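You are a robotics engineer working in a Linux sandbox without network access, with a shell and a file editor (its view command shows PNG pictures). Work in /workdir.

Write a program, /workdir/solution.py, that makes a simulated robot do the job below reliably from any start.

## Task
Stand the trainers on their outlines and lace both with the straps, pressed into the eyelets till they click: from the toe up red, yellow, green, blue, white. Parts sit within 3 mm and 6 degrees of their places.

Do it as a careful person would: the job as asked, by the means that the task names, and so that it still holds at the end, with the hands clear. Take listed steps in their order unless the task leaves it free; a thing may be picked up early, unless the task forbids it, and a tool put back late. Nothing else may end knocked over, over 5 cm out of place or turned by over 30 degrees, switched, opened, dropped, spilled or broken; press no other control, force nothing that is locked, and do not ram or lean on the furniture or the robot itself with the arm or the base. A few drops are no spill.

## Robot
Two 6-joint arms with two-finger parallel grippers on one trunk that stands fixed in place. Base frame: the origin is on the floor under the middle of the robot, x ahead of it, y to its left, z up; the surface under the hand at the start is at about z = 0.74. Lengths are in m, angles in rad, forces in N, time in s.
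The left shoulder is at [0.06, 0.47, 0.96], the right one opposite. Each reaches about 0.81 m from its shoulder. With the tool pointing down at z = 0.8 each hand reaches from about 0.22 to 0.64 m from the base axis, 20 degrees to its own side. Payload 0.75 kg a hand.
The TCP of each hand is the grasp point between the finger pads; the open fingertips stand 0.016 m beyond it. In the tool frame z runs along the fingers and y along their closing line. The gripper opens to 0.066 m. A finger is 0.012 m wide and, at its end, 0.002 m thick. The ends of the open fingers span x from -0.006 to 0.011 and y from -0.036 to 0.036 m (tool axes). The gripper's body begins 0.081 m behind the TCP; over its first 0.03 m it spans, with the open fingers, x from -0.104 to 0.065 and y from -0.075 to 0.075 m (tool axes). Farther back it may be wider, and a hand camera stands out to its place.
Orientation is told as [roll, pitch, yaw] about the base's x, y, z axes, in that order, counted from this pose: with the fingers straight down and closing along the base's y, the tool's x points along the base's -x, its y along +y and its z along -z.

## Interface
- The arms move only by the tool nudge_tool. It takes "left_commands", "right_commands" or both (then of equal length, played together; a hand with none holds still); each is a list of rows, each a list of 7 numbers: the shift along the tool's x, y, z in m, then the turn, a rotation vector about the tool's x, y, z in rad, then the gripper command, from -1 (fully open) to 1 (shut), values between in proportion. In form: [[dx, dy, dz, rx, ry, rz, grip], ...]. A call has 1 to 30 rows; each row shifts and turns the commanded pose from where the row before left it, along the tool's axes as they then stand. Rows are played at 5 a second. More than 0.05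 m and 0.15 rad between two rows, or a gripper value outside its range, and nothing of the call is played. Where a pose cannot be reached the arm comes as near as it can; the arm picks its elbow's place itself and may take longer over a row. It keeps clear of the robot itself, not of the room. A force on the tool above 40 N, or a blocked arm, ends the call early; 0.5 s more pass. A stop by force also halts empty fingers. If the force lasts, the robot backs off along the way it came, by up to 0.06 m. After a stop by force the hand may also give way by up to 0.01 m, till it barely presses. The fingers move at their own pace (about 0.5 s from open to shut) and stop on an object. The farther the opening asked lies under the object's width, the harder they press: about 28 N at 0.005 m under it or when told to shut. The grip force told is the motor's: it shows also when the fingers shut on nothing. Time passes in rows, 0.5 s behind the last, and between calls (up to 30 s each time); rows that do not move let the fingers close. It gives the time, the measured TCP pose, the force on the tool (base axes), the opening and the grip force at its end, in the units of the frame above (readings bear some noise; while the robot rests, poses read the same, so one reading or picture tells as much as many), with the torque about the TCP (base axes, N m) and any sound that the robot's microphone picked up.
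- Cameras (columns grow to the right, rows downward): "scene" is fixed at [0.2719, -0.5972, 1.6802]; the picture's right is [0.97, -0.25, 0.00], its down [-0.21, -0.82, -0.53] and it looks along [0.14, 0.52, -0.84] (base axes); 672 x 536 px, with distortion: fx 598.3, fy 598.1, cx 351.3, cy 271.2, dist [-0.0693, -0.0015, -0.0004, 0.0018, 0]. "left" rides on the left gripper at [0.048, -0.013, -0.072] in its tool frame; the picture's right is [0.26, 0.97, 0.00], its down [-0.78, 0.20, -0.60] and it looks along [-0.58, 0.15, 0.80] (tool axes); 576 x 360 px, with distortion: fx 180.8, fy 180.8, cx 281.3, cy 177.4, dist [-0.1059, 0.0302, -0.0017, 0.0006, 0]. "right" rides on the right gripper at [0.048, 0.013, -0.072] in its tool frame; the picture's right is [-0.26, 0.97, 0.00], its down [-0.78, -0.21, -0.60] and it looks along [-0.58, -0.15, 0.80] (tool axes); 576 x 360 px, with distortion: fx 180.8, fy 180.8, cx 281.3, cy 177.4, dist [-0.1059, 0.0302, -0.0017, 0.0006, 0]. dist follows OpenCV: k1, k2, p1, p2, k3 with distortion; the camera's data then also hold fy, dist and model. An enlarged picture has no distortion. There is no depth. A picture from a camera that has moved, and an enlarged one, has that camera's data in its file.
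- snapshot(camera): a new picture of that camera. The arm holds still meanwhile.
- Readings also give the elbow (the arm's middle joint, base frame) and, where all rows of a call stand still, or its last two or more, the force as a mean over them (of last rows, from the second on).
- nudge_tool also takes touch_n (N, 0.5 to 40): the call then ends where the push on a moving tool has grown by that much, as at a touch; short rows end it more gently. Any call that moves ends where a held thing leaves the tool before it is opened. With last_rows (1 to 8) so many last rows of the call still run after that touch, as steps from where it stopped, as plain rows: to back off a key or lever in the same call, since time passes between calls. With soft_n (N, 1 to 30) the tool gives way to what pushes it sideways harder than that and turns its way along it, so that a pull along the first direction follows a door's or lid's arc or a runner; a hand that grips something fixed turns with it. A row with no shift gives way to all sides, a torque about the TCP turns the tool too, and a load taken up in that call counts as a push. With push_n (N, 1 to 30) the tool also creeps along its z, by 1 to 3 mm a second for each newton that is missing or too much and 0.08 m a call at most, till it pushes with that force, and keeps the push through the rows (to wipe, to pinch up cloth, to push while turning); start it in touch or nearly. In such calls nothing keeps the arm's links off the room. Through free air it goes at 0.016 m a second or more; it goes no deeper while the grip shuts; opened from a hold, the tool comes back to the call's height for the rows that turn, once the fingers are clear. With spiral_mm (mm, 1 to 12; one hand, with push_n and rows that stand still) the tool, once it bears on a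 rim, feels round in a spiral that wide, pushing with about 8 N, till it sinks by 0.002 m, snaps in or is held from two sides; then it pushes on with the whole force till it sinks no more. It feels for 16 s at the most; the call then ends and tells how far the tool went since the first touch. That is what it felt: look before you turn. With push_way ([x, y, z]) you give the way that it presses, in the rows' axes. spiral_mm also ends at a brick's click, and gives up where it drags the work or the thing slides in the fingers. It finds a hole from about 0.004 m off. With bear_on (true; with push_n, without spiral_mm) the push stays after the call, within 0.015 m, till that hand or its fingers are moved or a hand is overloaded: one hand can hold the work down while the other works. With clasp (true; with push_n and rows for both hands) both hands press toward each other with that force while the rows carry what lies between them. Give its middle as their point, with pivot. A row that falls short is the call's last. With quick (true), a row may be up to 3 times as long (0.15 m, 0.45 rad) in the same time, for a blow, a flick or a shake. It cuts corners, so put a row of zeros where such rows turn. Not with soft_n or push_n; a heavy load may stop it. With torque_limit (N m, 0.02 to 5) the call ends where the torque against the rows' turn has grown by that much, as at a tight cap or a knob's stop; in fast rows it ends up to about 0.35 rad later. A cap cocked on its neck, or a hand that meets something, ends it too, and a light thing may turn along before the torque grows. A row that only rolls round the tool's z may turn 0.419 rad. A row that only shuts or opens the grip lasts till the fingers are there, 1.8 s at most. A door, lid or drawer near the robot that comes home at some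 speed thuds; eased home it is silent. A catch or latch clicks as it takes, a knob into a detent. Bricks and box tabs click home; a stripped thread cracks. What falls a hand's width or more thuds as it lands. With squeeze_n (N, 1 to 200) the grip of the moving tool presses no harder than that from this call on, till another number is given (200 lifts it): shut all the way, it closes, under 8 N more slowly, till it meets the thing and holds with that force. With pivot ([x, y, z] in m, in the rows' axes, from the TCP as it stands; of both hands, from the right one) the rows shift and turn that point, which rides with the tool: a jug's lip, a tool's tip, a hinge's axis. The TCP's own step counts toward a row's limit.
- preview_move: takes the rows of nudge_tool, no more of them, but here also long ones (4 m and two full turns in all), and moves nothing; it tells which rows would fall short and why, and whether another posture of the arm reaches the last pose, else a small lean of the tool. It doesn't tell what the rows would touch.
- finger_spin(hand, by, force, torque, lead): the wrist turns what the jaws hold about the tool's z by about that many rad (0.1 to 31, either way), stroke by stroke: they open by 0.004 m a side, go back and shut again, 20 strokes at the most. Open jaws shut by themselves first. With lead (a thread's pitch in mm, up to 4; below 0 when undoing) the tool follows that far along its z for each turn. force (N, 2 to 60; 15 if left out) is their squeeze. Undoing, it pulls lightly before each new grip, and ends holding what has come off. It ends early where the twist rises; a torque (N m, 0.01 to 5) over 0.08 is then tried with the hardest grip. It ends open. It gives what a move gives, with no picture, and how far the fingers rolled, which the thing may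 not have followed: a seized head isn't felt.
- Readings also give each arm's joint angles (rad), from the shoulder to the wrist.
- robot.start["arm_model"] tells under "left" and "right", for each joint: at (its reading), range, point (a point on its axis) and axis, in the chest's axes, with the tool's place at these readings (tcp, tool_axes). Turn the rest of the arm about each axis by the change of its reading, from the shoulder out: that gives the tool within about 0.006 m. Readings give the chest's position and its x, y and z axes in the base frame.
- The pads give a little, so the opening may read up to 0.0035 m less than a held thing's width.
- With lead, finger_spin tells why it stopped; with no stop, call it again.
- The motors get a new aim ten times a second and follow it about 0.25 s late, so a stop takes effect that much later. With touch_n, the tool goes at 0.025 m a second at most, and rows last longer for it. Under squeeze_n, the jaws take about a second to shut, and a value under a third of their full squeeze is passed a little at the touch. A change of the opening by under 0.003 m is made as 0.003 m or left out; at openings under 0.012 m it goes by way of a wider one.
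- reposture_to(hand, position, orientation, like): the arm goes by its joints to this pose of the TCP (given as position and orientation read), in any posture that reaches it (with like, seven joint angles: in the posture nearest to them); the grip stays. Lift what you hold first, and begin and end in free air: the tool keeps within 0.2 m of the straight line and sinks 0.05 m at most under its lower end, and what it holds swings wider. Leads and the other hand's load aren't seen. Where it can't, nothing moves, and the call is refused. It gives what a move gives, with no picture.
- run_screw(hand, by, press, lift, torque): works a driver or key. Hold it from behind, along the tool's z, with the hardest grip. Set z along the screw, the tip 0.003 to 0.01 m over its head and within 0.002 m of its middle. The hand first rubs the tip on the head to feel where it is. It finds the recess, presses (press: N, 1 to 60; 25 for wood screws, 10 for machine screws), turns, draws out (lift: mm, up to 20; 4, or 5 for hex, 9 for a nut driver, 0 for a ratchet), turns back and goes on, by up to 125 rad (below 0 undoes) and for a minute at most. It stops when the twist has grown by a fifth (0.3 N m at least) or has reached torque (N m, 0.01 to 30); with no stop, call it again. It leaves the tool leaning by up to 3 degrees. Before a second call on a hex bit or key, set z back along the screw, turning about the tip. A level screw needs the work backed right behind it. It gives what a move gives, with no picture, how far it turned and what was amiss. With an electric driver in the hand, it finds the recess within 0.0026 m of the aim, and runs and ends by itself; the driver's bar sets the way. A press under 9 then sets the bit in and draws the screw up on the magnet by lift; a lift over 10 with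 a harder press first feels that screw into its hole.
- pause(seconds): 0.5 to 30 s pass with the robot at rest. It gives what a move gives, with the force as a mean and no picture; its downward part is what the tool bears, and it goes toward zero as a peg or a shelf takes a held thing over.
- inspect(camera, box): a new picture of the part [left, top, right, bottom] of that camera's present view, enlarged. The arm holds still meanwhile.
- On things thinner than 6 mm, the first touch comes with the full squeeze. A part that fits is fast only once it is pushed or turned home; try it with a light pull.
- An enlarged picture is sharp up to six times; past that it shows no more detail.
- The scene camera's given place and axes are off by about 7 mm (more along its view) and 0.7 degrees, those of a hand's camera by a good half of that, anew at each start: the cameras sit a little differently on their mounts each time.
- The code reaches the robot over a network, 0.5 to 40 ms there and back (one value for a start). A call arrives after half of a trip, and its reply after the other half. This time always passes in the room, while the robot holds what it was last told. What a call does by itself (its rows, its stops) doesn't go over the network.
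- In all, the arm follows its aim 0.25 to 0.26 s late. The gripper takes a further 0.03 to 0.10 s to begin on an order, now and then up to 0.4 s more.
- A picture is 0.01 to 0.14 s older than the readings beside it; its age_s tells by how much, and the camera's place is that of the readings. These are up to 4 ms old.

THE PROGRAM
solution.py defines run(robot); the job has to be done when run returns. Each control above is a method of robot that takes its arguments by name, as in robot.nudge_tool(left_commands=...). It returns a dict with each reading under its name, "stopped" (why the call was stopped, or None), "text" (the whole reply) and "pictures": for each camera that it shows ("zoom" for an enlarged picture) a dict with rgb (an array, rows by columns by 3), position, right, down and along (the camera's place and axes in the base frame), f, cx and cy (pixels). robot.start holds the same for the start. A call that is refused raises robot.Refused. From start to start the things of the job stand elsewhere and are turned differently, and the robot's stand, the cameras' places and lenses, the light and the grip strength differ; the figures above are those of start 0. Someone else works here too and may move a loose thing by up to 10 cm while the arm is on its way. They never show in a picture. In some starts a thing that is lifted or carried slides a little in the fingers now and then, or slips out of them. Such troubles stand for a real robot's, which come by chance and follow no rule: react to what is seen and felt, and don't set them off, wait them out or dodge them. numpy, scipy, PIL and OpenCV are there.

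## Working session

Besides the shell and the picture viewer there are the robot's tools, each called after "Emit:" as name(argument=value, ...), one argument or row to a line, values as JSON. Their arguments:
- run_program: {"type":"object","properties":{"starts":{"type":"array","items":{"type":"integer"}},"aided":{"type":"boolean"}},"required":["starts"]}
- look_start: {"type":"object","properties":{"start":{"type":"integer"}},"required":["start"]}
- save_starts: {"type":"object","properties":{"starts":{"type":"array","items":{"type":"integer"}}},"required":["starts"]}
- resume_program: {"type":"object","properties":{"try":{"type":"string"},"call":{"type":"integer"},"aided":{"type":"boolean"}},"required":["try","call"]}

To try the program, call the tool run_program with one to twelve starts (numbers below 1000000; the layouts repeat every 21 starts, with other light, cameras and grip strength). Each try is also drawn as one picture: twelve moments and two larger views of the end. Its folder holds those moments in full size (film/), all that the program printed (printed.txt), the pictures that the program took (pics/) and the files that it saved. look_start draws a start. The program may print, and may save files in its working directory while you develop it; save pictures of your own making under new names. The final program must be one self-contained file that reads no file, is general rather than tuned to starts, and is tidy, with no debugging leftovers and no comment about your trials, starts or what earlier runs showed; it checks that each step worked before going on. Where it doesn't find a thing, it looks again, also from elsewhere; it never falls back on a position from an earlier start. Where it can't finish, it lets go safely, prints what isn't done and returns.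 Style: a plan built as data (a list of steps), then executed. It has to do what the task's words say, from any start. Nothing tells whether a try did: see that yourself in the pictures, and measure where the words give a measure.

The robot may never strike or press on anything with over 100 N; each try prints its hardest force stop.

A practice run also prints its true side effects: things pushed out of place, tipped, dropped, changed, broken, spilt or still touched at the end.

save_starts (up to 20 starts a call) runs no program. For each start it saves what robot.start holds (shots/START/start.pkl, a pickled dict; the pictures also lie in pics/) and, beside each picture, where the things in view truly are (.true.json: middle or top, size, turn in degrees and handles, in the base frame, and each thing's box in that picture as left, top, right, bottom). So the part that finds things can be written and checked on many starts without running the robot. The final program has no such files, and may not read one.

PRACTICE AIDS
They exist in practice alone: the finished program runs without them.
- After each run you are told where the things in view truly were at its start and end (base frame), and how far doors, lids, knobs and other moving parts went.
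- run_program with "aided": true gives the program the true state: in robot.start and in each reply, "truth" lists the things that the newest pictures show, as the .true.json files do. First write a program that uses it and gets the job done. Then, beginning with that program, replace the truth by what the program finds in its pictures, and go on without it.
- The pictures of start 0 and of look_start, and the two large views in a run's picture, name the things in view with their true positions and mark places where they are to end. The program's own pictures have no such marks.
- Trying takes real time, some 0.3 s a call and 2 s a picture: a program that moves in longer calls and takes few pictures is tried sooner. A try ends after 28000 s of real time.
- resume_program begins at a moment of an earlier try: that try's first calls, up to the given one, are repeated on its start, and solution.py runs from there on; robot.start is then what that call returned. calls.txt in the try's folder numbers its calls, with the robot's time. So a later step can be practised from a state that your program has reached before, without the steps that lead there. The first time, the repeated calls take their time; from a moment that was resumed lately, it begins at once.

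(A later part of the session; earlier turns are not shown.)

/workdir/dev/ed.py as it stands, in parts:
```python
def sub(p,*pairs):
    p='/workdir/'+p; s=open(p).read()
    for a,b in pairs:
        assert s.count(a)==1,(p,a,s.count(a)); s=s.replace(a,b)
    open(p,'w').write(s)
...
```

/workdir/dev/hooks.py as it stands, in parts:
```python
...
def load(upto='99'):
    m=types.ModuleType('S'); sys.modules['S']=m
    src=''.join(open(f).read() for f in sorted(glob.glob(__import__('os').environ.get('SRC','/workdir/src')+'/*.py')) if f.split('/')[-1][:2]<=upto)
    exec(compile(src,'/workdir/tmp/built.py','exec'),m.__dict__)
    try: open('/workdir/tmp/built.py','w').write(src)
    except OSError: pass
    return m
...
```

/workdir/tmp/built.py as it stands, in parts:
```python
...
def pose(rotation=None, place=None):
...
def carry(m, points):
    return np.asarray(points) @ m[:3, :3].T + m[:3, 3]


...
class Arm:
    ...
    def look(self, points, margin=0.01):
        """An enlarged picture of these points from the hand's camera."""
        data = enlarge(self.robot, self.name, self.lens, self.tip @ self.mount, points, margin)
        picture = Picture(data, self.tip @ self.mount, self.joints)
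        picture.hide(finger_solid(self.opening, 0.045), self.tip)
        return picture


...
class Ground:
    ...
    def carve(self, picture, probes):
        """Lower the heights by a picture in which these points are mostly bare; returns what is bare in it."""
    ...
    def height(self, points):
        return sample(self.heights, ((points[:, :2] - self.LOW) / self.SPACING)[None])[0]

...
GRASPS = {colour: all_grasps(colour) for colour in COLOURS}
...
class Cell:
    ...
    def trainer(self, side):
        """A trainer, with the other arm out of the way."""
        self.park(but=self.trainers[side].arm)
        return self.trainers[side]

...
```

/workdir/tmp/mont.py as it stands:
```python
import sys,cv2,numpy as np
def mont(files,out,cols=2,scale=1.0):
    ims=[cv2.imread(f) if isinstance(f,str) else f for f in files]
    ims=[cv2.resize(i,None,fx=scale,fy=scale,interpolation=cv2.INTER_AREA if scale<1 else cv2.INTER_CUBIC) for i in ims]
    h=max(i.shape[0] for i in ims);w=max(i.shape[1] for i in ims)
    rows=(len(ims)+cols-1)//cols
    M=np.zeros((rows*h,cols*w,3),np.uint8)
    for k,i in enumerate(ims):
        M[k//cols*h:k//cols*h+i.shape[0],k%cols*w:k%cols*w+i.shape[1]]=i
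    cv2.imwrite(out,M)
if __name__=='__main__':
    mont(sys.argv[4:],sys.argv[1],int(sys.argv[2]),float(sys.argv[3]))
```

```bash
cd /workdir; cat src/80_strap.py
```

```text
# ------------------------------------------------------------------ straps

class Strap:
    """One strap on its way from the table into its trainer's eyelets."""

    def __init__(self, trainer, colour):
        self.trainer, self.colour, self.arm, self.cell = trainer, colour, trainer.arm, trainer.cell
        self.name = f"{colour} strap of the {trainer.name}"
        self.solid, self.row = STRAPS[colour], COLOURS.index(colour)
        self.pose = self.held = self.kerbs = self.lever_way = None
        self.across = OUTLINES_APART / 2
        self.jams, self.clicks_before, self.tried, self.laid = 0, 0, [], []
        self.disturbed = self.eyelets_seen = self.eyelets_missing = False

    @property
    def seat(self):
        """The strap's pose once it has clicked in."""
        return self.trainer.pose @ self.trainer.seats[self.colour]

    @property
    def rests(self):
        return FALLEN if self.disturbed else RESTS

    # Finding it

    def is_fair_game(self, strap):
        """Whether a place is within this arm's share of the table; only what fell can be on the board."""
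        x, y, z = between(self.trainer.place, strap)[:3] * [1, self.arm.side, 1]
        on_board = abs(x) < 0.17 and y < 0.06
        return y > -(self.across if z < 0.035 else 0.06) and x < 0.24 and (self.disturbed or not on_board)

    def is_over_trainer(self):
        return self.pose is not None and (abs(between(self.trainer.place, self.pose)[:3] - 0.13 * Z)
                                          < [0.17, 0.07, 0.095]).all()

    def is_at_seat(self, strap, within=6 * MM):
        return gap(self.seat, strap) < within and min(
            angle(self.seat, end) for end in (strap, strap @ HALF_TURN)) < 14 * DEG

    def is_in_eyelets(self, strap):
        """Whether its pins are in the eyelets, where a loose strap leans toward the toe."""
        off = between(self.seat, strap if strap[:3, 0] @ self.seat[:3, 0] > 0 else strap @ HALF_TURN)
        return np.linalg.norm(off[:3]) < 8 * MM and abs(off[3]) < 45 * DEG and np.hypot(*off[4:]) < 14 * DEG

    def trainer_under(self, strap):
        """The trainer's pose if the strap, at this pose, is fast in it."""
        return shift(strap[:3, 3] - carry(self.seat, SEAT_SLIP)) @ self.trainer.pose

    def look_at_seat(self):
        """Fit the strap in its eyelets; if it stands there, that also tells where the trainer is."""
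        picture = self.arm.look(carry(self.seat, self.solid.points), 0.018)
        picture.evens_out_light = False
        moved = slide(picture, self.solid, self.colour, self.seat, 0.007)[0]
        moved = picture.pose[:3, :2] @ moved / picture.pixels_per_metre(self.seat[:3, 3])
        fit = fit_threaded(picture, self.colour, [self.seat, shift(moved) @ self.seat, self.seat @ LEANING])
        if fit.support > 0.6 and self.is_at_seat(fit.pose, 9 * MM):
            self.trainer.pose = self.trainer_under(fit.pose)
        return fit

    def is_seated(self, fit=None):
        fit = fit or self.look_at_seat()
        return fit.support > 0.25 and self.is_at_seat(fit.pose)

    def scene_hints(self, afresh):
        """Where the scene camera suggests such a strap, the likeliest first."""
        scene, hints = self.cell.survey(afresh), []
        near = carry(self.trainer.place_in_scene, [-0.05, self.arm.side * 0.17, TABLE - BOARD])
        for score, guesses in spot_straps(scene, self.colour, near, 0.45, self.rests):
            strap = inverse(self.trainer.to_scene) @ guesses[0]
            if self.is_fair_game(strap) and len(hints) < 10:
                score += fit_resting(scene, self.colour, guesses[:3]).support
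                score += 0.2 * self.cell.ground.surrounds(guesses[0][:3, 3])
                outward = self.arm.side * between(self.trainer.place, strap)[1]
                hints.append((score + 3 * min(outward, 0.04), strap[:3, 3]))
        return [place for _, place in sorted(hints, key=lambda hint: -hint[0])]

    def places_to_look(self):
        """Where it last was, where the scene camera suggests, and then all round; with the ways it may rest there."""
        on_trainer = self.seat[:3, 3], TUMBLED
        if self.is_over_trainer():
            yield on_trainer
        if self.pose is None:
            yield from ((place, self.rests) for place in self.scene_hints(False)[:1])
        else:
            yield np.r_[self.pose[:2, 3], TABLE], self.rests
        yield from ((place, self.rests) for place in self.scene_hints(True)[:3])
        if self.disturbed:
            yield on_trainer
        for x, y in ((0.12, 0.18), (0.08, 0.35), (-0.07, 0.33), (-0.07, 0.17), (-0.24, 0.33),
                     (-0.24, 0.15), (-0.25, -0.03), (-0.1, 0), (0.1, 0)):
            yield carry(self.trainer.place, [x, self.arm.side * y, TABLE - BOARD]), self.rests

    def confirm(self, picture, guesses):
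        """Take a closer look at what may be the strap; True if it is."""
        if self.jams and gap(guesses[0], self.pose) < 0.03:
            guesses = guesses + [turned(self.pose, -X * roll * DEG) for roll in (0, 12, 25)]
        fit = fit_resting(picture, self.colour, guesses, self.disturbed)
        if fit.support < 0.4:
            return False
        picture = self.arm.look(fit.pose[:3, 3], 0.05)
        fit = fit_resting(picture, self.colour, [fit.pose], self.disturbed)
        if fit.support < 0.6 or fit.count < 60 or not has_ends(picture, self.colour, fit.pose):
            return False
        self.pose, self.kerbs = fit.pose, Kerbs(picture, fit.pose[:3, 3])
        self.look_round()
        return True

    def look_round(self):
        """See what stands round a strap on the table, where the scene camera cannot."""
        ground, to_scene = self.cell.ground, self.trainer.to_scene
        if self.pose[2, 3] < RACK and ground.height(carry(to_scene @ self.pose, self.solid.points)).max() > 0.06:
            picture = self.arm.look(self.pose[:3, 3], 0.14)
            picture.pose = to_scene @ picture.pose
            ground.carve(picture, carry(to_scene, self.pose[:3, 3] + 0.6 * SURROUNDINGS))

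    def seek_near(self, place, rests):
        """Look down on a place; True if the strap is there or thereabouts."""
        away = place - self.arm.shoulder
        if not self.arm.view(place, 10 * DEG, np.arctan2(away[1], away[0]), 0.2, lead=10 * DEG):
            return False
        for radius in (0.05, 0.14):
            picture = self.arm.look(place, radius)
            for _, guesses in spot_straps(picture, self.colour, place, radius + 0.04, rests)[:4]:
                if self.is_fair_game(guesses[0]) and self.confirm(picture, guesses):
                    return True
        return False

    def find(self):
        """Find the strap, on this arm's half of the table if it is there."""
        if self.is_over_trainer() and self.trainer.view():
            fit = self.look_at_seat()
            if self.is_seated(fit):
                self.pose = self.seat
                return
            if fit.support > 0.5 and self.is_in_eyelets(fit.pose):
                self.pose = fit.pose
                return
        for across in (self.across, 0.18):
            self.across = across
            if any(self.seek_near(*spot) for spot in self.places_to_look()):
                return
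        raise Failed(f"the {self.name} was not found")

    def track(self):
        """Measure the resting strap again from close by; False if it is no longer there."""
        picture = self.arm.look(carry(self.pose, self.solid.points), 0.012)
        block = carry(self.pose, BLOCK)
        moved = picture.project(block) + slide(picture, self.solid, self.colour, self.pose, 0.009)[0]
        guess = shift(picture.on_level([moved], block[2])[0] - block) @ self.pose
        if self.is_in_eyelets(self.pose):
            fit = fit_threaded(picture, self.colour, [guess])
        else:
            fit = fit_resting(picture, self.colour, [guess], self.disturbed)
        if fit.support < 0.5:
            return False
        self.pose = fit.pose
        return True

    # Taking it

    def trouble(self, tip):
        """How badly the hand would sit at a pose: near the arm's limits, or deep in what may stand there."""
        if tip[2, 2] > -np.cos(57 * DEG):
            return np.inf
        strain = self.arm.strain(tip) + self.arm.strain(tip @ shift(-Z * 0.045))
        if strain == np.inf:
            return strain
        points = carry(self.trainer.to_scene @ tip, REACHING)
        room = points[:, 2] - TABLE - self.cell.ground.height(points)
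        return 0.15 * strain + 10 * np.maximum(0.008 - room, 0).sum()

    def lacing_strain(self, held):
        return sum(self.arm.strain(shift(Z * height) @ self.seat @ held) for height in (0, 0.03))

    def lacing_grasps(self):
        """The grasps that can set this strap into its eyelets, each with its cost."""
        costs = {grasp: grasp.cost + 0.3 * self.lacing_strain(grasp.held) for grasp in GRASPS[self.colour]
                 if grasp.laces}
        return {grasp: cost for grasp, cost in costs.items() if cost < np.inf}

    def cheapest_free(self, options):
        """Of options (cost, tips, ...), the cheapest at whose tips the arm keeps clear of the robot itself."""
        def is_free(tip):
            if len(blocked) > 40 or any(gap(tip, other) < 0.02 and angle(tip, other) < 0.25 for other in blocked):
                return False
            if self.arm.is_free(tip @ shift(-Z * 0.045), shift(-Z * 0.003) @ tip):
                return True
            blocked.append(tip)
            return False

        blocked = []
        for option in sorted((option for option in options if option[0] < np.inf), key=lambda option: option[0]):
            if all(map(is_free, option[1])):
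                return option
        raise Failed(f"the {self.name} is out of reach")

    def rolls(self, strap, held):
        """Poses of the tip that roll a jammed strap a little farther over, as far as the hand can go."""
        most = min(16 * DEG, 55 * DEG + np.arcsin(strap[2, 1]))
        tips = (turned(strap, -X * roll) @ held for roll in np.linspace(0, most, 9)[1:])
        return list(takewhile(lambda tip: self.trouble(tip) < np.inf, tips))

    def lever_cost(self, strap, grasp):
        """How ill a fork or poke suits: it should roll the strap over the rack, always the same way, within reach."""
        if grasp in POKES:
            return -4.45 if strap[2, 1] < -0.2 else np.inf
        cost = -0.1 * len(self.rolls(strap, grasp.tip))
        if self.lever_way is not None:
            return cost - 2 - 2 * (self.lever_way @ strap[:3, 1] > 0)
        ahead = carry(strap, lattice([-0.03, 0.008, 0], [0.03, 0.03, 0], 0.004))
        return (cost - 2 - 3 * (self.kerbs.inside(ahead) > 0).mean()
                + min(self.trouble(turned(strap, -X * 40 * DEG) @ grasp.tip), 1))

    def choose_grasp(self):
        """The best grasp; the strap's pose is turned end for end if that suits it."""
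        def option(strap, grasp, cost):
            tip = strap @ grasp.tip
            cost += self.trouble(tip)
            if cost < np.inf:
                if self.kerbs and strap[2, 3] < TABLE + 0.011:
                    intrusion = self.kerbs.intrusion(carry(tip, FINGER_ENDS[grasp.width]))
                    cost += np.interp(intrusion / MM, [-2.5, 1.5, 14], [0, 0.8, 25])
                cost += (0.5 + 0.2 * cost) * sum(gap(tip, other) < 0.01 and angle(tip, other) < 25 * DEG
                                                 for other in self.tried)
                if grasp in FORKS + POKES:
                    cost += self.lever_cost(strap, grasp) - 0.5 * (self.jams - 1)
            return cost, [tip], strap, grasp

        costs = self.lacing_grasps()
        if not self.is_at_seat(self.pose):
            narrowest = 0.012 if self.is_in_eyelets(self.pose) else 0
            costs |= {grasp: grasp.cost for grasp in GRASPS[self.colour] if not grasp.laces and grasp.width > narrowest}
        if self.jams and self.is_on_rack() and self.pose[2, 2] > 0.72:
            costs |= {grasp: grasp.cost for grasp in FORKS + POKES}
        ends = [self.seat] if self.is_at_seat(self.pose) else [self.pose, self.pose @ HALF_TURN]
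        _, _, self.pose, grasp = self.cheapest_free(option(strap, *entry) for strap in ends for entry in costs.items())
        return grasp

    def close_in(self, grasp, opening):
        """Bring the fingers to the strap, looking as they go; False if that did not work."""
        arm = self.arm
        arm.set_opening(opening)
        for back, go in ((0.045, arm.travel), (0.024, arm.move), (0.013, arm.move), (0.009, arm.move)):
            target = self.pose @ grasp.tip @ shift(-Z * back)
            if not arm.reaches(target):
                return False
            go(target)
            if not self.track():
                return False
            miss = np.hypot(*between(self.pose @ grasp.tip, arm.tip)[:2])
            if back < 0.02 and miss < 1.6 * MM:
                break
        if miss > 4 * MM:
            return False
        target = shift(-Z * MM) @ self.pose @ grasp.tip @ shift(Z * 0.5 * MM)
        arm.follow(arm.line(target, 0.004), rest=1, learn=False)
        return True

    def pinch(self, grasp):
        """Shut the fingers on the strap; False if that did not work."""
        arm = self.arm
        if not self.close_in(grasp, grasp.width + PLAY):
            return False
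        arm.work_fingers(0)
        self.held = grasp.held
        return arm.holds() and grasp.width - 3 * MM < arm.opening < max(grasp.width + 1.5 * MM, 8.5 * MM)

    def check_hold(self, doubt=spread([0.5, 1, 1], [4, 1.5, 1.5]), also=()):
        """See how the strap sits in the fingers; the picture, or None if it has gone."""
        arm = self.arm
        self.pose = arm.tip @ inverse(self.held)
        if not arm.holds():
            return None
        picture = arm.look(np.vstack([carry(self.pose, self.solid.points), *also]), 0.008)
        picture.evens_out_light = False
        fit = fit_held(picture, self.colour, self.pose, doubt)
        if fit.support > 0.4:
            self.pose = fit.pose
            self.held = inverse(self.pose) @ arm.tip
        picture.hide(self.solid, self.pose)
        return picture

    def is_on_rack(self):
        return -0.006 < self.pose[2, 3] - RACK < 0.012

    def lift(self):
        """Pull gently upward for as long as the strap comes along; False if it is jammed or has gone."""
        arm = self.arm
        if self.is_over_trainer():
            arm.ease(0.01 * unit(self.pose[:3, 2] * [1, 1, 0] + 0.5 * Z), 0.004)
        for _ in range(5):
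            rise = arm.ease(Z * min(0.03 + 0.003 * self.jams, 0.045), 0.008)
            if rise < 0.004 or not arm.holds():
                break
            if rise > 0.02:
                return self.check_hold(spread([1, 2, 2], [8, 3, 3])) is not None
        self.jams += self.is_on_rack()
        return False

    def lever(self):
        """Roll the hand, with the block between the fingers, and push it sideways."""
        arm, self.lever_way = self.arm, self.pose[:3, 1]
        tips = self.rolls(self.pose, inverse(self.pose) @ arm.tip) or [arm.tip]
        arm.follow([arm.joints_for(tip) for tip in tips], rest=1, learn=False)
        arm.shove(unit(self.pose[:3, :3] @ [0, 1, -0.15]))

    def poke(self, grasp):
        """Push a strap that already leans farther over, with the shut fingers."""
        arm = self.arm
        if self.close_in(grasp, 0):
            arm.shove(unit(self.pose[:3, 1] + arm.tip[:3, 2]))
            arm.ease(-0.02 * arm.tip[:3, 2], 0.008)

    def take(self):
        """Pinch the strap and, unless it stands in its eyelets, lift it; False if that did not work."""
        grasp = self.choose_grasp()
        tip = self.pose @ grasp.tip
        if grasp in POKES:
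            self.poke(grasp)
        if grasp in POKES or not self.pinch(grasp):
            self.tried.append(tip)
            return False
        self.disturbed = True
        if grasp in FORKS and self.jams > 1:
            self.lever()
        return self.is_at_seat(self.pose) or self.lift()

    def ways_to_lay(self, place, yaw):
        """Poses in which the held strap can be left, each with a toll: on its side, or about to keel over."""
        turns = [(toll, flat(*place, yaw) @ pose(rot(X * roll * DEG)) @ end)
                 for roll, toll in ((90, 0), (55, 0.3), (125, 0.3), (30, 0.4)) for end in (np.eye(4), HALF_TURN)]
        anyhow = frame(-Z, heading(yaw), place) @ inverse(self.held)
        for toll, strap in turns + [(2.0, anyhow)]:
            lowest = min(carry(strap, self.solid.points)[:, 2].min(), (strap @ self.held)[2, 3])
            yield toll, shift(Z * (TABLE - lowest)) @ strap

    def places_aside(self):
        """Ways to leave the held strap on bare table, where it can be taken for lacing even if it rolls a little."""
        grasps = self.lacing_grasps()
        for x, y in lattice([-0.28, 0.03], [-0.02, 0.24], 0.036):
            place = carry(self.trainer.place, [x, self.arm.side * y, 0]) * [1, 1, 0]
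            around = carry(self.trainer.to_scene, place + np.vstack([circle(12) * r for r in (0.015, 0.03, 0.045)]))
            clutter = 30 * self.cell.ground.height(around).mean()
            used = sum(np.linalg.norm(place - other) < 0.05 for other in self.laid)
            for yaw in np.arange(0, 360, 20) * DEG if clutter < 0.5 else ():
                lying = flat(*place, yaw) @ LYING
                cost, again = min(((cost + self.trouble(end @ grasp.tip), end @ grasp.tip)
                                   for grasp, cost in grasps.items() for end in (lying, lying @ HALF_TURN)),
                                  key=lambda entry: entry[0])
                cost += clutter + 0.1 * np.hypot(x + 0.1, y - 0.13) + 0.2 * used
                for toll, strap in self.ways_to_lay(place, yaw) if cost < np.inf else ():
                    tips = [shift(-0.015 * unit(place)) @ again, strap @ self.held]
                    yield cost + toll + self.trouble(tips[1]), tips, strap

    def put_aside(self):
        """Leave the held strap where it can be taken for lacing; whether its pose is still known."""
        arm = self.arm
        _, _, strap = self.cheapest_free(self.places_aside())
        arm.travel(shift(Z * 0.02) @ strap @ self.held)
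        self.laid.append(strap[:3, 3] * [1, 1, 0])
        self.jams, self.tried, self.kerbs, self.lever_way = 0, [], None, None
        if self.check_hold() is None:
            return False
        arm.follow(arm.line(shift(-Z * MM) @ strap @ self.held, 0.005), rest=1, learn=False)
        self.pose = arm.tip @ inverse(self.held)
        self.pose[2, 3] = strap[2, 3]
        arm.release()
        return abs(strap[2, 1]) > 0.98 and abs(strap[2, 0]) < 0.03

    # Lacing it

    def is_fit_to_lace(self):
        """Whether the strap is held squarely, by its block's ends, with the eyelets to come in view."""
        slant = np.arctan2(-self.held[1, 2], -self.held[2, 2])
        return (38 * DEG < slant < 69 * DEG and abs(self.held[0, 1]) > np.cos(10 * DEG)
                and self.arm.opening > 0.012 and self.lacing_strain(self.held) < np.inf)

    def measure(self):
        """See the held strap and the eyelets together; its shift and turn from its seat, or None."""
        trainer = self.trainer
        picture = self.check_hold(also=carry(trainer.pose, trainer.eyelets.pairs[self.row:self.row + 3]))
        if picture is None:
            return None
        for guess in [trainer.pose] + [self.trainer_under(self.pose)] * (self.clicks > 0):
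            fit = trainer.fit(picture, guess, spread(4, 0.7))
            self.eyelets_seen = fit.support > 0.55 and fit.count > 20 and between(trainer.place, fit.pose)[2] < 8 * MM
            if self.eyelets_seen:
                trainer.pose, self.eyelets_missing = fit.pose, False
                break
        return between(self.seat, self.pose)

    def lead_to(self, before, above, go=None, **options):
        """Move the held strap to a place before and above its seat, in millimetres, and measure."""
        (go or self.arm.move)(self.seat @ shift(MM * np.array([0, before, above])) @ self.held, **options)
        return self.measure()

    def line_up(self):
        """Bring the pins to just over the eyelets; False if the strap has gone or sits badly."""
        for before, above in ((4, 17), (0, 12), (0, 11), (0, 10.5), (0, 10)):
            off = self.lead_to(before, above, stride=0.004)
            if off is None or not self.is_fit_to_lace():
                return False
            if self.eyelets_seen and np.hypot(*off[:2]) < 1.3 * MM and abs(off[5]) < 1.5 * DEG:
                break
        return not self.eyelets_missing

    @property
    def clicks(self):
        """1 once this strap has clicked in, -1 if another one has popped out instead."""
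        return self.arm.clicks - self.clicks_before

    def press(self, force):
        """Push the threaded strap straight down, firmly and in one go."""
        arm = self.arm
        arm.play([arm.aim + arm.leads_for(-Z * force, arm.joints)] * 2)
        arm.rest()

    def withstands_pull(self, aside):
        """Try the strap with a light pull, up and aside, and ease off again if it stays in."""
        start, clicks = self.arm.tip, self.clicks
        self.arm.ease(Z * 0.008 + aside, 0.004)
        off = self.measure()
        if off is not None and self.eyelets_seen:
            fast = off[2] < (3 if self.clicks > 0 else 0.7) * MM
        else:
            fast = self.clicks > 0
        if fast:
            self.arm.ease(-Z * (max((self.arm.tip - start)[2, 3], 0) + MM), 0.004)
            if self.measure() is not None and not self.eyelets_seen and self.clicks >= clicks:
                self.trainer.pose = self.trainer_under(self.pose)
        return fast and self.clicks >= clicks

    def secure(self):
        """Try the pressed strap and let go; False, with the strap drawn out, if it is not fast.

        The last strap also serves to draw the trainer into the middle of its outline.
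        """
        trainer, aside = self.trainer, np.zeros(3)
        for _ in range(4):
            if not self.withstands_pull(aside):
                self.arm.ease(Z * 0.008, 0.004)
                return False
            if len(trainer.laced) < len(COLOURS) - 1 or np.linalg.norm(trainer.way_home()) < 1.3 * MM:
                break
            aside = 0.5 * aside + trainer.way_home()
        self.arm.release()
        return True

    def thread(self):
        """Lower the pins into the eyelets and press the strap home; False if that did not work.

        A strap that already stands in them counts as fast unless it is seen or heard to come out.
        """
        self.clicks_before = self.arm.clicks
        if self.is_at_seat(self.pose):
            self.press(24)
            self.clicks_before = self.arm.clicks - 1
            if self.secure():
                return True
        self.eyelets_missing, self.clicks_before = True, self.arm.clicks
        if self.lead_to(12, 26, self.arm.travel) is None:
            return False
        for force in (20, 22, 24, 24, 28):
            if not self.line_up() or self.clicks < 0:
                return False
            if self.eyelets_seen:
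                self.clicks_before = self.arm.clicks
            off = self.lead_to(0, -1.5, stride=0.003, learn=False)
            if off is None:
                return False
            threaded = np.hypot(*off[:2]) < 2.6 * MM and off[2] < 4 * MM and abs(off[3]) < 8 * DEG
            self.press(force if threaded else 0)
            if self.secure():
                return True
        return False

    def lace(self):
        """Take the strap, set it into its eyelets and press it home; it is laid aside if another one pops out."""
        known = False
        for _ in range(14):
            if not known:
                self.find()
            taken = self.take()
            if taken and self.is_fit_to_lace() and self.thread():
                self.trainer.laced.append(self.colour)
                return
            known = False
            if taken and self.arm.holds():
                known = self.put_aside()
                if self.eyelets_missing:
                    self.eyelets_missing = known = False
                    self.trainer.stand()
            if self.arm.grip == 1:
                self.arm.release()
            if self.cell.has_popped():
                return
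        raise Failed(f"the {self.name} is not laced")
```

```bash
cd /workdir; cat src/60_spotting.py; cat src/90_main.py
```

```text
# --------------------------------------------------------- the table's top

def at_rest(height, rolls, pitches, yaws):
    """Poses of a strap whose block is at a height, for all these angles in degrees."""
    return [flat(0, 0, height, yaw * DEG) @ pose(rot(Y * pitch * DEG) @ rot(X * roll * DEG)) @ shift(-BLOCK)
            for roll in rolls for pitch in pitches for yaw in yaws]


LYING = pose(rot(X * 90 * DEG), Z * (TABLE + BLOCK_HALF[1]))
RESTS = np.array(at_rest(LYING[2, 3], [90], [0], range(0, 360, 8))
                 + at_rest(RACK + BLOCK[2], [0], [0], np.arange(0, 180, 7.5)))
FALLEN = np.array([*RESTS, *at_rest(BOARD + BLOCK_HALF[1], [90], [0], range(0, 360, 8)),
                   *at_rest(TABLE + BLOCK_HALF[2], [180], [0], range(0, 180, 8)),
                   *at_rest(TABLE + 0.012, [90], [-18, 18], range(0, 360, 12)),
                   *at_rest(RACK + 0.02, [0], [25], range(0, 360, 12)),
                   *at_rest(RACK + 0.027, [0], [45, 65], range(0, 360, 12))])
TUMBLED = np.array([rest for height in (0.04, 0.065, 0.09, 0.11, 0.13) for rest in at_rest(
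    TABLE + height, (0, 45, 90, 135, 180), (-25, 0, 25), range(0, 360, 15))])
SURROUNDINGS = np.vstack([circle(24) * radius for radius in (0.025, 0.045)])


def square(size):
    return np.ones((int(size) | 1,) * 2, np.uint8)


def is_lying(strap):
    return abs(strap[..., 2, 1]) > 0.7


def colour_at(picture, uv):
    levels = {colour: sample(picture.layer(colour), uv[None])[0, 0] for colour in COLOURS}
    levels["white"] = 0.2
    return max(levels, key=levels.get)


def ridges(picture, colour, width):
    """The picture's things of a colour that are narrower than so many pixels."""
    return cv2.morphologyEx(picture.layer(colour), cv2.MORPH_TOPHAT, square(width)) * (picture.hidden == 0)


def specks(picture, colour, scale):
    """The pixels at which something of this colour and about a block's size stands out."""
    relief = ridges(picture, colour, 0.022 * scale) / 0.2
    if colour == "white":
        layer = picture.layer(colour)
        usual = cv2.medianBlur(np.uint8(255 * np.clip(layer, 0, 1)), min(int(0.03 * scale) | 1, 199))
        relief = np.clip(layer - np.float32(usual) / 255, 0, 0.2 * relief) / 0.07
    heat = blur(cv2.morphologyEx(np.minimum(relief, 2), cv2.MORPH_OPEN, square(3.5 * MM * scale)), 3 * MM * scale)
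    return np.argwhere((heat == cv2.dilate(heat, square(0.014 * scale))) & (heat > 0.5))[:, ::-1]


def spot_straps(picture, colour, near, radius, rests):
    """For each thin thing of this colour near a point: a score and the likeliest poses at rest."""
    white = colour == "white"
    scale = picture.f / max(picture.local(near)[2], 0.05)
    peaks = specks(picture, colour, scale)
    peaks = peaks[np.linalg.norm((picture.on_level(peaks, near[2]) - near)[:, :2], axis=1) < radius]
    relief = blur(ridges(picture, colour, (0.007 if white else 0.022) * scale), 0.4 * MM * scale)
    full = 0.02 + (0.27 * picture.layer(colour) if white else 0.55 * relief)
    middles = np.array([lump.mean(0) for lump in STRAPS[colour].lumps])
    middles = np.array([carry(rest, middles) for rest in rests]) + Z * white * 2 * MM
    blocks = middles[:, 0]
    nudges = lattice([-4 * MM] * 2, [4 * MM] * 2, 1.2 * MM) * scale
    weights = np.ones(middles.shape[:2])
    weights[np.ix_(rests[:, 2, 2] > 0.9, [2, 7])] = 0
    weights[:, 0] = not white
    found = []
    for peak in peaks:
        if colour_at(picture, peak) != colour:
            continue
        places = picture.on_level(np.tile(peak, (len(rests), 1)), blocks[:, 2])
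        inside = picture.project(middles + (places - blocks)[:, None])
        along = unit(inside[:, [1]] - inside[:, [6]]) * 8 * MM * scale
        across = along[..., ::-1] * [1, -1]
        band = inside[:, [4, 9]]
        beside = np.hstack([band + across, band - across, inside[:, [1]] + along, inside[:, [6]] - along])
        on, off = (sample(relief, uv.reshape(1, -1, 2) + nudges[:, None]).reshape(len(nudges), *uv.shape[:2])
                   for uv in (inside, beside))
        on, off = (np.minimum(levels / full[peak[1], peak[0]], 1) for levels in (on, off))
        scores = (on * weights).sum(2) / weights.sum(1) - 0.7 * off.mean(2) - 0.3 * off.max(2)
        best = np.argsort(-scores.max(0))[:4 + len(rests) // 100]
        places = picture.on_level(peak + nudges[scores.argmax(0)[best]], blocks[best, 2])
        found.append((scores.max(), [shift(p - blocks[k]) @ rests[k] for p, k in zip(places, best)]))
    found.sort(key=lambda entry: -entry[0])
    return [(score, poses) for k, (score, poses) in enumerate(found)
            if score > 0.3 and all(gap(poses[0], other[0]) > 0.03 for _, other in found[:k])]


def fit_resting(picture, colour, guesses, disturbed=False):
    """The best fit from these guesses; unless it was disturbed, a strap lies flat or stands upright."""
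    fits = []
    for guess in guesses:
        level = abs(guess[2, 1:3]).max() > np.cos(7 * DEG)
        if level:
            doubt = spread([5, 10, 5], [1.5, 8, 1.5]) if is_lying(guess) else spread([5, 5, 6], [2, 4, 8])
            fits.append((0.04, Fit(picture, STRAPS[colour], colour, guess, doubt, 2.5 * MM)))
        if disturbed or not level:
            fits.append((0, Fit(picture, STRAPS[colour], colour, guess, spread(8, [15, 8, 8]), 2.5 * MM)))
    return max(fits, key=lambda entry: entry[0] + entry[1].support)[1]


def fit_threaded(picture, colour, guesses):
    """The best fit from these guesses of a strap whose pins are hidden in the eyelets."""
    return max((Fit(picture, SEATED[colour], colour, guess, spread(5, 4), 2 * MM) for guess in guesses),
               key=lambda fit: fit.support)


def fit_held(picture, colour, guess, doubt):
    """Fit a strap that the fingers hold; if that is unclear, start from nearby too."""
    best = Fit(picture, STRAPS[colour], colour, guess, doubt, 2 * MM)
    starts = [(shift(picture.pose[:3, 1] * sign * off * MM) @ guess, doubt, 1.2 * MM)
              for off in (1.5, 3, 4.5, 6) for sign in (1, -1)]
    starts += [(turned(guess, Y * pitch * DEG), 4 * doubt, 7 * MM) for pitch in (0, 20, -20, 40, -40)]
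    for start in starts:
        if best.support < 0.7:
            best = max(best, Fit(picture, STRAPS[colour], colour, *start), key=lambda fit: fit.support)
    return best


def has_ends(picture, colour, strap):
    """Whether what looks like a strap ends at its heads, as a streak of light does not."""
    heads, beyond = (
        sample(picture.layer(colour), picture.project(carry(strap, np.array(
            [X * end * (PIN_SPAN[colour] / 2 + more) + lattice([-MM, -MM, MM], [MM, MM, 3 * MM], MM)
             for end in (-1, 1)])))).mean(1) for more in (0, 8 * MM))
    return abs(heads - beyond).max() > 0.08


class Kerbs:
    """The edges of the racks and the board near a point, from a picture taken over it."""

    def __init__(self, picture, point):
        self.low = point[:2] - 0.05
        top, foot = (Map(picture, self.low, self.low + 0.1, height, MM).layer("wood") for height in (RACK, TABLE))
        wood = cv2.morphologyEx(np.uint8(np.minimum(top, foot) > 0.5), cv2.MORPH_OPEN, square(5))
        inside, outside = (np.minimum(cv2.distanceTransform(mask, cv2.DIST_L2, 3), 50) for mask in (wood, 1 - wood))
        self.depths = (inside - outside) * MM

    def inside(self, points):
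        """How far within the wood's edge these points are, seen from above."""
        return sample(self.depths, ((points[:, :2] - self.low) / MM)[None])[0]

    def intrusion(self, points):
        return np.minimum(self.inside(points), RACK - points[:, 2]).max()


class Ground:
    """How high things may stand, judged by where the cameras see bare table or wood."""

    LOW, HIGH, SPACING = np.array([0.0, -0.7]), np.array([1.0, 0.8]), 5 * MM

    def __init__(self, picture, board):
        x, y = np.meshgrid(*(np.arange(a, b, self.SPACING) for a, b in zip(self.LOW, self.HIGH)))
        self.cells, self.heights = np.dstack([x, y, np.full_like(x, TABLE)]), np.full(x.shape, 0.15, np.float32)
        self.picture = picture
        self.bare = self.carve(picture, carry(board, lattice([-0.3, -0.2, -0.012], [-0.2, 0.2, -0.012], 0.01)))

    def carve(self, picture, probes):
        """Lower the heights by a picture in which these points are mostly bare; returns what is bare in it."""
        r, g, b = cv2.split(np.log(blur(picture.rgb.astype(np.float32), 2) + 10))
        tones = np.dstack([g, r - b, g - (r + b) / 2])
        smooth = picture.hidden == 0
        for layer in (r, g, b):
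            smooth &= np.hypot(*np.gradient(layer)) < 0.009
        count, patch = cv2.connectedComponents(
            cv2.morphologyEx(smooth.astype(np.uint8), cv2.MORPH_OPEN, square(5)), connectivity=4)
        area = np.bincount(patch.ravel())
        tone = np.array([np.bincount(patch.ravel(), layer.ravel()) / area for layer in cv2.split(tones)]).T
        uv = picture.project(probes)
        column, row = uv[picture.shows(uv)].astype(int).T
        votes = np.bincount(patch[row, column], 1 - picture.layer("wood")[row, column], count)
        table_tone = tone[1 + votes[1:].argmax()]
        alike = (area > 1500) & (abs(tone - table_tone - [-0.3, 0, 0]) < [0.42, 0.04, 0.02]).all(1)
        alike[0] = False
        wood = cv2.inRange(tones, table_tone + [-0.7, 0.22, 0.005], table_tone + [0.5, 0.82, 0.115]) // 255
        wood = cv2.morphologyEx(wood, cv2.MORPH_OPEN, square(9))
        table = cv2.dilate(alike[patch].astype(np.uint8), square(7))
        bare = cv2.morphologyEx(table | wood, cv2.MORPH_CLOSE, square(31))
        heights = np.full_like(self.heights, 0.15)
        for height in np.arange(0.142, 0.01, -0.01):
            heights[picture.sees(bare, self.cells + Z * height)] = height
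        heights = cv2.morphologyEx(heights, cv2.MORPH_OPEN, square(3))
        heights[picture.sees(wood, self.cells + Z * (RACK - TABLE))] = RACK - TABLE + 0.016
        heights[picture.sees(table, self.cells)] = 0
        self.heights = np.minimum(self.heights, blur(cv2.dilate(heights, square(3)), 0.8))
        return bare

    def height(self, points):
        return sample(self.heights, ((points[:, :2] - self.LOW) / self.SPACING)[None])[0]

    def surrounds(self, point):
        """The share of bare ground in a ring round a point."""
        return self.picture.sees(self.bare, (point + SURROUNDINGS)[None]).mean()
# ----------------------------------------------------------------- the job

class Cell:
    """The robot and what it knows of the table; its public methods are the steps of the plan."""

    def __init__(self, robot):
        self.robot = robot
        self.arms = {name: Arm(robot, name) for name in SIDES}
        self.trainers = {"left": Trainer(self, self.arms["right"]),
                         "right": Trainer(self, self.arms["left"])}
        self.straps = {(side, colour): Strap(self.trainers[side], colour) for side in SIDES for colour in COLOURS}
        self.scene = self.board = self.ground = None

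    def park(self, but=None):
        """Draw the arms back from the table."""
        for _ in range(5):
            moves = [(arm, arm.way_to(arm.parked)) for arm in self.arms.values()
                     if arm is not but and gap(arm.tip, arm.parked) > 0.05]
            if not moves:
                return
            together(*moves)
        raise Failed("an arm could not be drawn back")

    def survey(self, afresh=True):
        """Look the table over with the scene camera."""
        if afresh or self.scene is None:
            self.park()
            scene = survey(self.robot)
            if self.board is None:
                self.board = spot_board(scene)
            if self.board is None:
                raise Failed("the board was not seen")
            self.scene, self.ground = scene, Ground(scene, self.board)
        return self.scene

    def calibrate(self):
        """Learn where the hands' cameras sit."""
        for y in (0.3, 0.15, 0.36, 0.22):
            unknown = [arm for arm in self.arms.values() if not arm.calibrated]
            for arm in unknown:
                arm.set_opening(FULL_OPENING)
            if unknown:
                together(*[(arm, arm.way_to(frame(-Z, Y, [0.25, arm.side * y, 0.95]))) for arm in unknown])
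            for arm in unknown:
                arm.calibrated = find_fingers(arm)
        if not all(arm.calibrated for arm in self.arms.values()):
            raise Failed("the fingertips were not seen")

    def trainer(self, side):
        """A trainer, with the other arm out of the way."""
        self.park(but=self.trainers[side].arm)
        return self.trainers[side]

    def measure(self, side):
        self.trainer(side).measure()

    def stand(self, side):
        self.trainer(side).stand()

    def has_popped(self):
        """Whether, by the sounds heard, fewer straps are fast than have been laced."""
        return sum(trainer.arm.clicks - len(trainer.laced) for trainer in self.trainers.values()) < 0

    def missing(self, side):
        """The colours that were laced into a trainer but are not seen there."""
        trainer = self.trainer(side)
        if trainer.laced and not trainer.view():
            raise Failed(f"the {trainer.name} cannot be viewed")
        return [colour for colour in COLOURS if colour in trainer.laced and not self.straps[side, colour].is_seated()]

    def mend(self, side):
        """Lace again what is seen to have come out of a trainer; after a pop that leaves no sign, press each strap."""
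        trainer, missing = self.trainers[side], self.missing(side)
        for colour in missing + [colour for colour in trainer.laced[::-1] if colour not in missing]:
            if colour in missing or self.has_popped():
                trainer.laced.remove(colour)
                self.straps[side, colour].lace()

    def lace(self, side, colour):
        """Lace a trainer up to this colour, from the toe; what pops out meanwhile comes first."""
        for _ in range(8):
            for suspect in sorted(SIDES, key=lambda other: other != side):
                if self.has_popped():
                    self.mend(suspect)
            for trainer in self.trainers.values():
                trainer.arm.clicks = len(trainer.laced)
            due = [each for each in COLOURS[:COLOURS.index(colour) + 1] if each not in self.trainer(side).laced]
            if not due:
                return
            self.straps[side, due[0]].lace()
        raise Failed("straps keep popping out")

    def inspect(self, side):
        """See that a trainer is on its outline with all its straps in."""
        trainer = self.trainers[side]
        self.lace(side, COLOURS[-1])
        if self.missing(side):
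            self.mend(side)
            raise Failed(f"not all straps are seen in the eyelets of the {trainer.name}")
        if not trainer.is_home():
            raise Failed(f"the {trainer.name} has left its outline")


SIDES = ("left", "right")
PLAN = [
    ("calibrate",),
    ("survey",),
    *[(action, side) for side in SIDES for action in ("measure", "stand")],
    ("survey",),
    *[("lace", side, colour) for colour in COLOURS for side in SIDES],
    *[("inspect", side) for side in SIDES],
]
ATTEMPTS = 3


def attempt(action, *arguments):
    """Call an action; None if it has worked, else what went wrong."""
    try:
        action(*arguments)
    except Exception as error:
        return str(error) or type(error).__name__
    return None


def carry_out(cell, action, *arguments):
    """Do one step of the plan, letting go after each failure; None if it has worked, else what went wrong."""
    for _ in range(ATTEMPTS):
        problem = attempt(getattr(cell, action), *arguments)
        if problem is None:
            break
        for arm in cell.arms.values():
            attempt(arm.let_go)
    return problem


def run(robot):
    cell, given_up = Cell(robot), set()
    for task in PLAN:
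        concerned = set(task[1:2] or SIDES)
        problem = "an earlier step failed" if concerned <= given_up else carry_out(cell, *task)
        if problem:
            given_up |= concerned
            print("Not done:", " ".join(task), "-", problem)
    problem = carry_out(cell, "park")
    if problem:
        print("Not done: park -", problem)
    elif not given_up:
        print("Both trainers stand on their outlines and are laced.")
```

```bash
cd /workdir; cat src/75_grasps.py; cat dev/e6.py; cat tmp/odd.sh; cat tmp/lg.sh
```

```text
# ------------------------------------------------------------------ grasps

class Grasp:
    """Where the tip goes in a strap's axes, and where it sits once the fingers have shut.

    A grasp that laces can carry the strap straight into the eyelets; with any
    other the strap is first laid where such a grasp is possible.
    """

    def __init__(self, held, width, laces=False, cost=0.0, askew=(0, 0)):
        self.held, self.width, self.laces, self.cost = held, width, laces, cost
        yaw, roll = askew
        self.tip = pose(rot(Y * yaw) @ held[:3, :3] @ rot(X * roll), held[:3, 3])


def slanted(slant, flip):
    """A tip that closes along a strap, slanted from over it toward its side, and its pad's points in millimetres."""
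    low = 4.95 * abs(np.cos(slant)) - 4.07
    tip = frame([0, -np.sin(slant), -np.cos(slant)], flip * X, [0, low * MM, 0])
    back, across = np.mgrid[0:12:25j, 0:1:41j].reshape(2, -1)
    pad = np.c_[(9.9 + 0.538 * back) * across - 4.95 - 0.339 * back, 0 * back, -back]
    return tip, carry(tip, pad * MM).T / MM


def by_the_ends(slant, flip):
    """Pinch the block's ends just above the band."""
    tip, (_, y, z) = slanted(slant, flip)
    band = 6.6 + 1.7 * np.sqrt(np.maximum(1 - (y / 3.23) ** 2, 0))
    return shift(Z * MM * ((band - z)[abs(y) < 3.23].max() + 0.2)) @ tip


def by_the_pin(x, slant, flip):
    """Pinch a pin of a lying strap just under its head."""
    tip, (_, y, z) = slanted(slant, flip)
    return shift([x, 0, -MM * (z[abs(y) < 3.9].max() + 0.3)]) @ tip


def across_the_block(down, closing, lean):
    """Pinch two long faces of the block, leaning along the strap."""
    depth = 4.07 - 4.95 * abs(np.sin(lean)) if down[1] else 1.5
    return frame(down * np.cos(lean) + X * np.sin(lean), closing,
                 BLOCK + MM * (down * depth + X * 2.5 * np.sin(lean)))


def by_the_band(end, flip, lean):
    """Pinch the band of a lying strap between the block and a head."""
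    slope = rot(Y * end * 12 * DEG)
    return frame(slope @ [np.sin(lean), -np.cos(lean), 0], flip * slope[:, 2],
                 MM * np.array([15 * end, 4.95 * abs(np.sin(lean)) - 4.07, 5.5]))


def all_grasps(colour):
    length, width, height = 2 * BLOCK_HALF
    grasps = [Grasp(by_the_ends(slant * DEG, flip), length, True, cost) for slant, flip, cost in (
        (54, 1, 0), (50, 1, 0.01), (60, 1, 0.02), (46, 1, 0.03), (66, 1, 0.1), (54, -1, 0.15), (46, -1, 0.2))]
    for flip in (1, -1):
        plain = [(by_the_ends(slant * DEG, flip), length, 0.0008 * abs(slant - 75))
                 for slant in (0, 25, 44, 54, 66, 78, 90, 102)]
        for lean in (0, -15, 15, -28, 28, -38, 38, -46, 46):
            plain += [(across_the_block(-Y, flip * Z, lean * DEG), height, 0.0008 * abs(lean)),
                      (across_the_block(-Z, flip * Y, lean * DEG), width, 0.0008 * abs(lean)),
                      (across_the_block(Z, flip * Y, lean * DEG), width, 0.0008 * abs(lean))]
        plain += [(by_the_band(end, flip, lean * DEG), 3.4 * MM, 0.15 + 0.002 * abs(lean))
                  for end in (1, -1) for lean in (0, -12, 12)]
        plain += [(by_the_pin(end * PIN_SPAN[colour] / 2, slant * DEG, flip), 2.9 * MM, 0.15 + 0.001 * abs(slant - 95))
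                  for end in (1, -1) for slant in (60, 70, 90, 105, 120, 135)]
        grasps += [Grasp(held, size, False, 0.3 + cost + (abs(yaw) + 1.5 * abs(roll)) / 100,
                         (yaw * DEG, roll * DEG))
                   for held, size, cost in plain for yaw in (0, -15, 15) for roll in (0, -10, 10)]
    return grasps


GRASPS = {colour: all_grasps(colour) for colour in COLOURS}
FORKS = [Grasp(turned(np.eye(4), Y * lean * DEG) @ frame(-Z, flip * Y, Z * 2.2 * MM), 2 * BLOCK_HALF[1],
               cost=0.04 * abs(lean)) for lean in (0, -15, 15, -25, 25) for flip in (1, -1)]
POKES = [Grasp(frame(downward(slant * DEG, 90 * DEG), flip * Z, [0, -BLOCK_HALF[1], 12 * MM]), 0)
         for slant in (69, 58, 80) for flip in (1, -1)]
HALF_TURN = pose(rot(Z * np.pi))
PLAY = 0.01


def finger_corners(opening, backs):
    """The corners of both fingers at these distances behind their ends."""
    return np.vstack([lump[4:] for back in backs for lump in finger_solid(opening, back).lumps])


REACHING = np.vstack([HAND, finger_corners(0.026, (0.035, 0.05, 0.065, 0.08))])
FINGER_ENDS = {width: finger_corners(width + PLAY, (0, 0.005, 0.01, 0.016, 0.024, 0.035))
               for width in {grasp.width for grasp in GRASPS[COLOURS[0]]}}


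import sys,os,copy,ctypes; sys.path.insert(0,'/workdir/dev'); ctypes.CDLL('libc.so.6').mallopt(-3,1<<20)
from hooks import *; from tracer import *
S=load(); instrument_straps(S,*instrument(S))
S.Picture.__getstate__=lambda p:dict(p.__dict__,layers={})
def attach(c,robot):
    c.robot=robot
    for a in c.arms.values(): a.robot=robot
def checkpoint(c,k,task=()):
    robot=c.robot; r=robot.pause(seconds=0.5)
    attach(c,None); pickle.dump((c,k),open(f'ck{k:02d}_call{robot.k}_t{r["t"]:.2f}.pkl','wb')); attach(c,robot)
    print('== checkpoint',k,'call',robot.k,'t',r['t'],*task,flush=True); return r['t']
class Stop(BaseException): pass
def attempt(f,*a):
    import traceback
    try: f(*a)
    except S.Failed as e: print('ATTEMPT FAILED',e); return str(e)
    except Exception as e: print('ATTEMPT Error',traceback.format_exc()[-900:]); return repr(e)
S.attempt=attempt
note=S.Arm.note
def capped(a,r):
    note(a,r)
    if r['t']>LIMIT[0]: raise Stop
S.Arm.note=capped; LIMIT=[1e9]
def resume(robot):
    if robot.start['t']==0: return S.Cell(Rec(robot)),0
    fs=sorted(glob.glob('/workdir/runs/*/ck*_t*.pkl'),key=lambda f:(round(abs(float(f.split('_t')[-1][:-4])-robot.start['t']),2),f))
    print('resuming from',fs[0],robot.start['t']); c,k=pickle.load(open(fs[0],'rb')); attach(c,Rec(robot)); c.robot.k=int(fs[0].split('call')[1].split('_')[0])
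    return c,k
@guarded
def run(robot,upto=99,step_limit=600):
    c,k=resume(robot); t=robot.start['t']
    try:
        for i,task in enumerate(S.PLAN[:upto]):
            if i<k: continue
            LIMIT[0]=t+step_limit; problem=S.carry_out(c,*task)
            if problem:
                print('STEP FAILED',task,problem)
                if task[0]!='inspect': break
            t=checkpoint(c,i+1,task)
    except Stop: print('STEP FAILED: too long',task)
    LIMIT[0]=1e9; c.survey(); import resource; u=resource.getrusage(0); print('RSS MB',u.ru_maxrss//1024,'cpu',u.ru_utime)
#!/bin/bash
# odd.sh runs: one line per step that had hiccups
for r in "$@"; do grep -av '^$' /workdir/runs/$r/printed.txt | python3 -c "
import sys,re
ev=[];t0=0;out=[]
for l in sys.stdin:
    l=re.sub(' +',' ',l.strip())
    if l.startswith('== checkpoint'):
        w=l.split(); t=float(w[6])
        if ev: out.append(f'  {w[2]} {\" \".join(w[7:])} {t-t0:.0f}s: '+' '.join(ev))
        ev=[];t0=t; continue
    for pat,tag in (('pinch False','PINCH'),('lift False','LIFT'),('track False','trk'),('withstands_pull False','PULL'),('thread False','THREAD'),('seek_near False','seek'),('lever','lever'),('poke','poke'),('left the tool','LEFT'),('thud','THUD'),(' pop','POP'),('FAILED','FAILED'),('Error','ERROR'),('stopped in','stop'),('BLIND','blind'),('take False','TAKE'),('set_down False','SETDOWN'),('is_seated [a-z]+ False','NOTSEATED'),('check_hold False','GONE'),('out of reach','REACH'),('MEND','MEND')):
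        if re.search(pat,l): ev.append(tag)
print('$r',f'{t0:.0f}s',' '.join(ev)); print('\n'.join(o[:170] for o in out))
"; done
#!/bin/bash
# lg.sh run from [to] [width]: condensed log
grep -v '^$' /workdir/runs/$1/printed.txt | sed -n "/checkpoint $2 /,/checkpoint ${3:-99} /p" | sed 's/  */ /g; s/\[ /[/g; s/ \]/]/g; s/the force on the tool passed its limit at \([0-9]*\) N (the readings\?/\1N/; s/stopped in row \([0-9]*\) ([a-z]* hand):/stop r\1/; s/; the commanded pose is now the//' | cut -c1-${4:-150}
```

```bash
cd /workdir; cp -r src tmp/src_074; python3 - <<'E'
import sys; sys.path.insert(0,'dev')
from ed import *
sub('src/80_strap.py',
('''        """See what stands round a strap on the table, where the scene camera cannot."""
        ground, to_scene = self.cell.ground, self.trainer.to_scene
        if self.pose[2, 3] < RACK and ground.height(carry(to_scene @ self.pose, self.solid.points)).max() > 0.06:
            picture = self.arm.look(self.pose[:3, 3], 0.14)
            picture.pose = to_scene @ picture.pose
            ground.carve(picture, carry(to_scene, self.pose[:3, 3] + 0.6 * SURROUNDINGS))
''','''        """See what stands round a strap on the table or a rack, where the scene camera cannot."""
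        ground, to_scene, place = self.cell.ground, self.trainer.to_scene, self.pose[:3, 3]
        if place[2] < RACK + 0.02 and ground.height(carry(to_scene @ self.pose, self.solid.points)).max() > 0.06:
            picture = self.arm.look(place, 0.14)
            picture.pose = to_scene @ picture.pose
            ground.carve(picture, carry(to_scene, place + (0.6 if place[2] < RACK - 0.006 else 1.6) * SURROUNDINGS))
'''))
E
grep -n "^RACK\|^TABLE\|^BOARD\|RACK =" src/*.py; sed -n 1,60p tmp/holds.py
```

```text
src/10_geometry.py:19:TABLE = 0.74
src/20_shapes.py:21:BOARD = TABLE + 0.0125
src/20_shapes.py:22:RACK = TABLE + 0.014
import sys,glob,re,numpy as np
np.set_printoptions(precision=1,suppress=True,linewidth=200)
rows=[]
for f in sorted(glob.glob('/workdir/runs/0[6-9]*/printed.txt')):
    if f.split('/')[3][:3] in ('063','064','065','066','067','068','069','070','071'): continue
    L=[re.sub(' +',' ',l.strip()).replace('[ ','[').replace(' ]',']') for l in open(f,errors='ignore') if l.strip()]
    col='?'; last=None
    for i,l in enumerate(L):
        m=re.search(r'scene_hints (\w+)',l)
        if m: col=m[1]
        m=re.search(r'measure \[.*hold True w\S+ sup \S+ \[(.*?)\] \[(.*?)\]',l)
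        if m: last=[float(x) for x in (m[1]+' '+m[2]).split()]
        if re.search(r'note \w+ snap',l) and last:
            k=i+1
            while k<len(L) and not re.search(r' thread |checkpoint',L[k]): k+=1
            pop=any(re.search(r'note \w+ pop',x) for x in L[i:k+1])
            rows.append((f.split('/')[3],col,pop,last))
H=np.array([r[3] for r in rows]); P=np.array([r[2] for r in rows]); print(len(rows),P.sum())
for lo,hi in ((-9,-3.5),(-3.5,-2.5),(-2.5,-1.5),(-1.5,-.5),(-.5,.5),(.5,9)):
    m=(H[:,1]>=lo)&(H[:,1]<hi); print('y',lo,hi,m.sum(),P[m].sum())
for c in ('red','yellow','green','blue','white'): m=np.array([r[1]==c for r in rows]); print(c,m.sum(),P[m].sum())
for r in rows:
    if r[2]: print(r)
```

```bash
cd /workdir; python3 tmp/holds.py 2>&1 | cut -c1-150 | head -40; python3 - <<'E'
import sys; sys.path.insert(0,'/workdir/dev')
from hooks import *
S=load()
for g in S.GRASPS['red']:
    if g.laces: print((g.held[:3,3]*1000).round(1))
E
```

```text
422 11
y -9 -3.5 9 2
y -3.5 -2.5 10 0
y -2.5 -1.5 16 0
y -1.5 -0.5 73 2
y -0.5 0.5 240 6
y 0.5 9 74 1
red 93 7
yellow 86 1
green 83 1
blue 81 1
white 79 1
('060_start27', 'white', True, [0.3, -0.5, -0.0, -2.7, 1.8, -2.9])
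('062_start43', 'red', True, [-0.2, -0.4, -0.2, -4.2, -0.2, 1.2])
('062_start43', 'blue', True, [0.1, -0.9, -0.6, -3.3, -0.3, -0.1])
('062_start60', 'red', True, [0.1, 0.7, -0.5, 0.8, -1.7, 3.2])
('062_start89', 'red', True, [-0.2, 0.2, -0.5, -2.2, -0.2, 2.3])
('072_start110', 'red', True, [0.3, 0.0, -0.7, -1.7, -1.8, 2.0])
('072_start110', 'yellow', True, [0.2, -4.7, -0.2, -7.8, 0.1, -0.6])
('072_start42', 'red', True, [0.3, 0.0, -0.3, -1.8, 0.0, -1.7])
('072_start81', 'red', True, [0.0, -1.2, 0.6, -1.7, -0.9, 1.5])
('074_start131', 'green', True, [0.1, -4.0, -0.9, -8.6, 0.5, -0.8])
('074_start58', 'red', True, [-0.0, -0.0, -0.4, -2.7, 1.0, -1.1])
[ 0.  -1.2 12.2]
[ 0.  -0.9 11.8]
[ 0.  -1.6 12.7]
[ 0.  -0.6 11.2]
[ 0.  -2.1 13. ]
[ 0.  -1.2 12.2]
[ 0.  -0.6 11.2]
```

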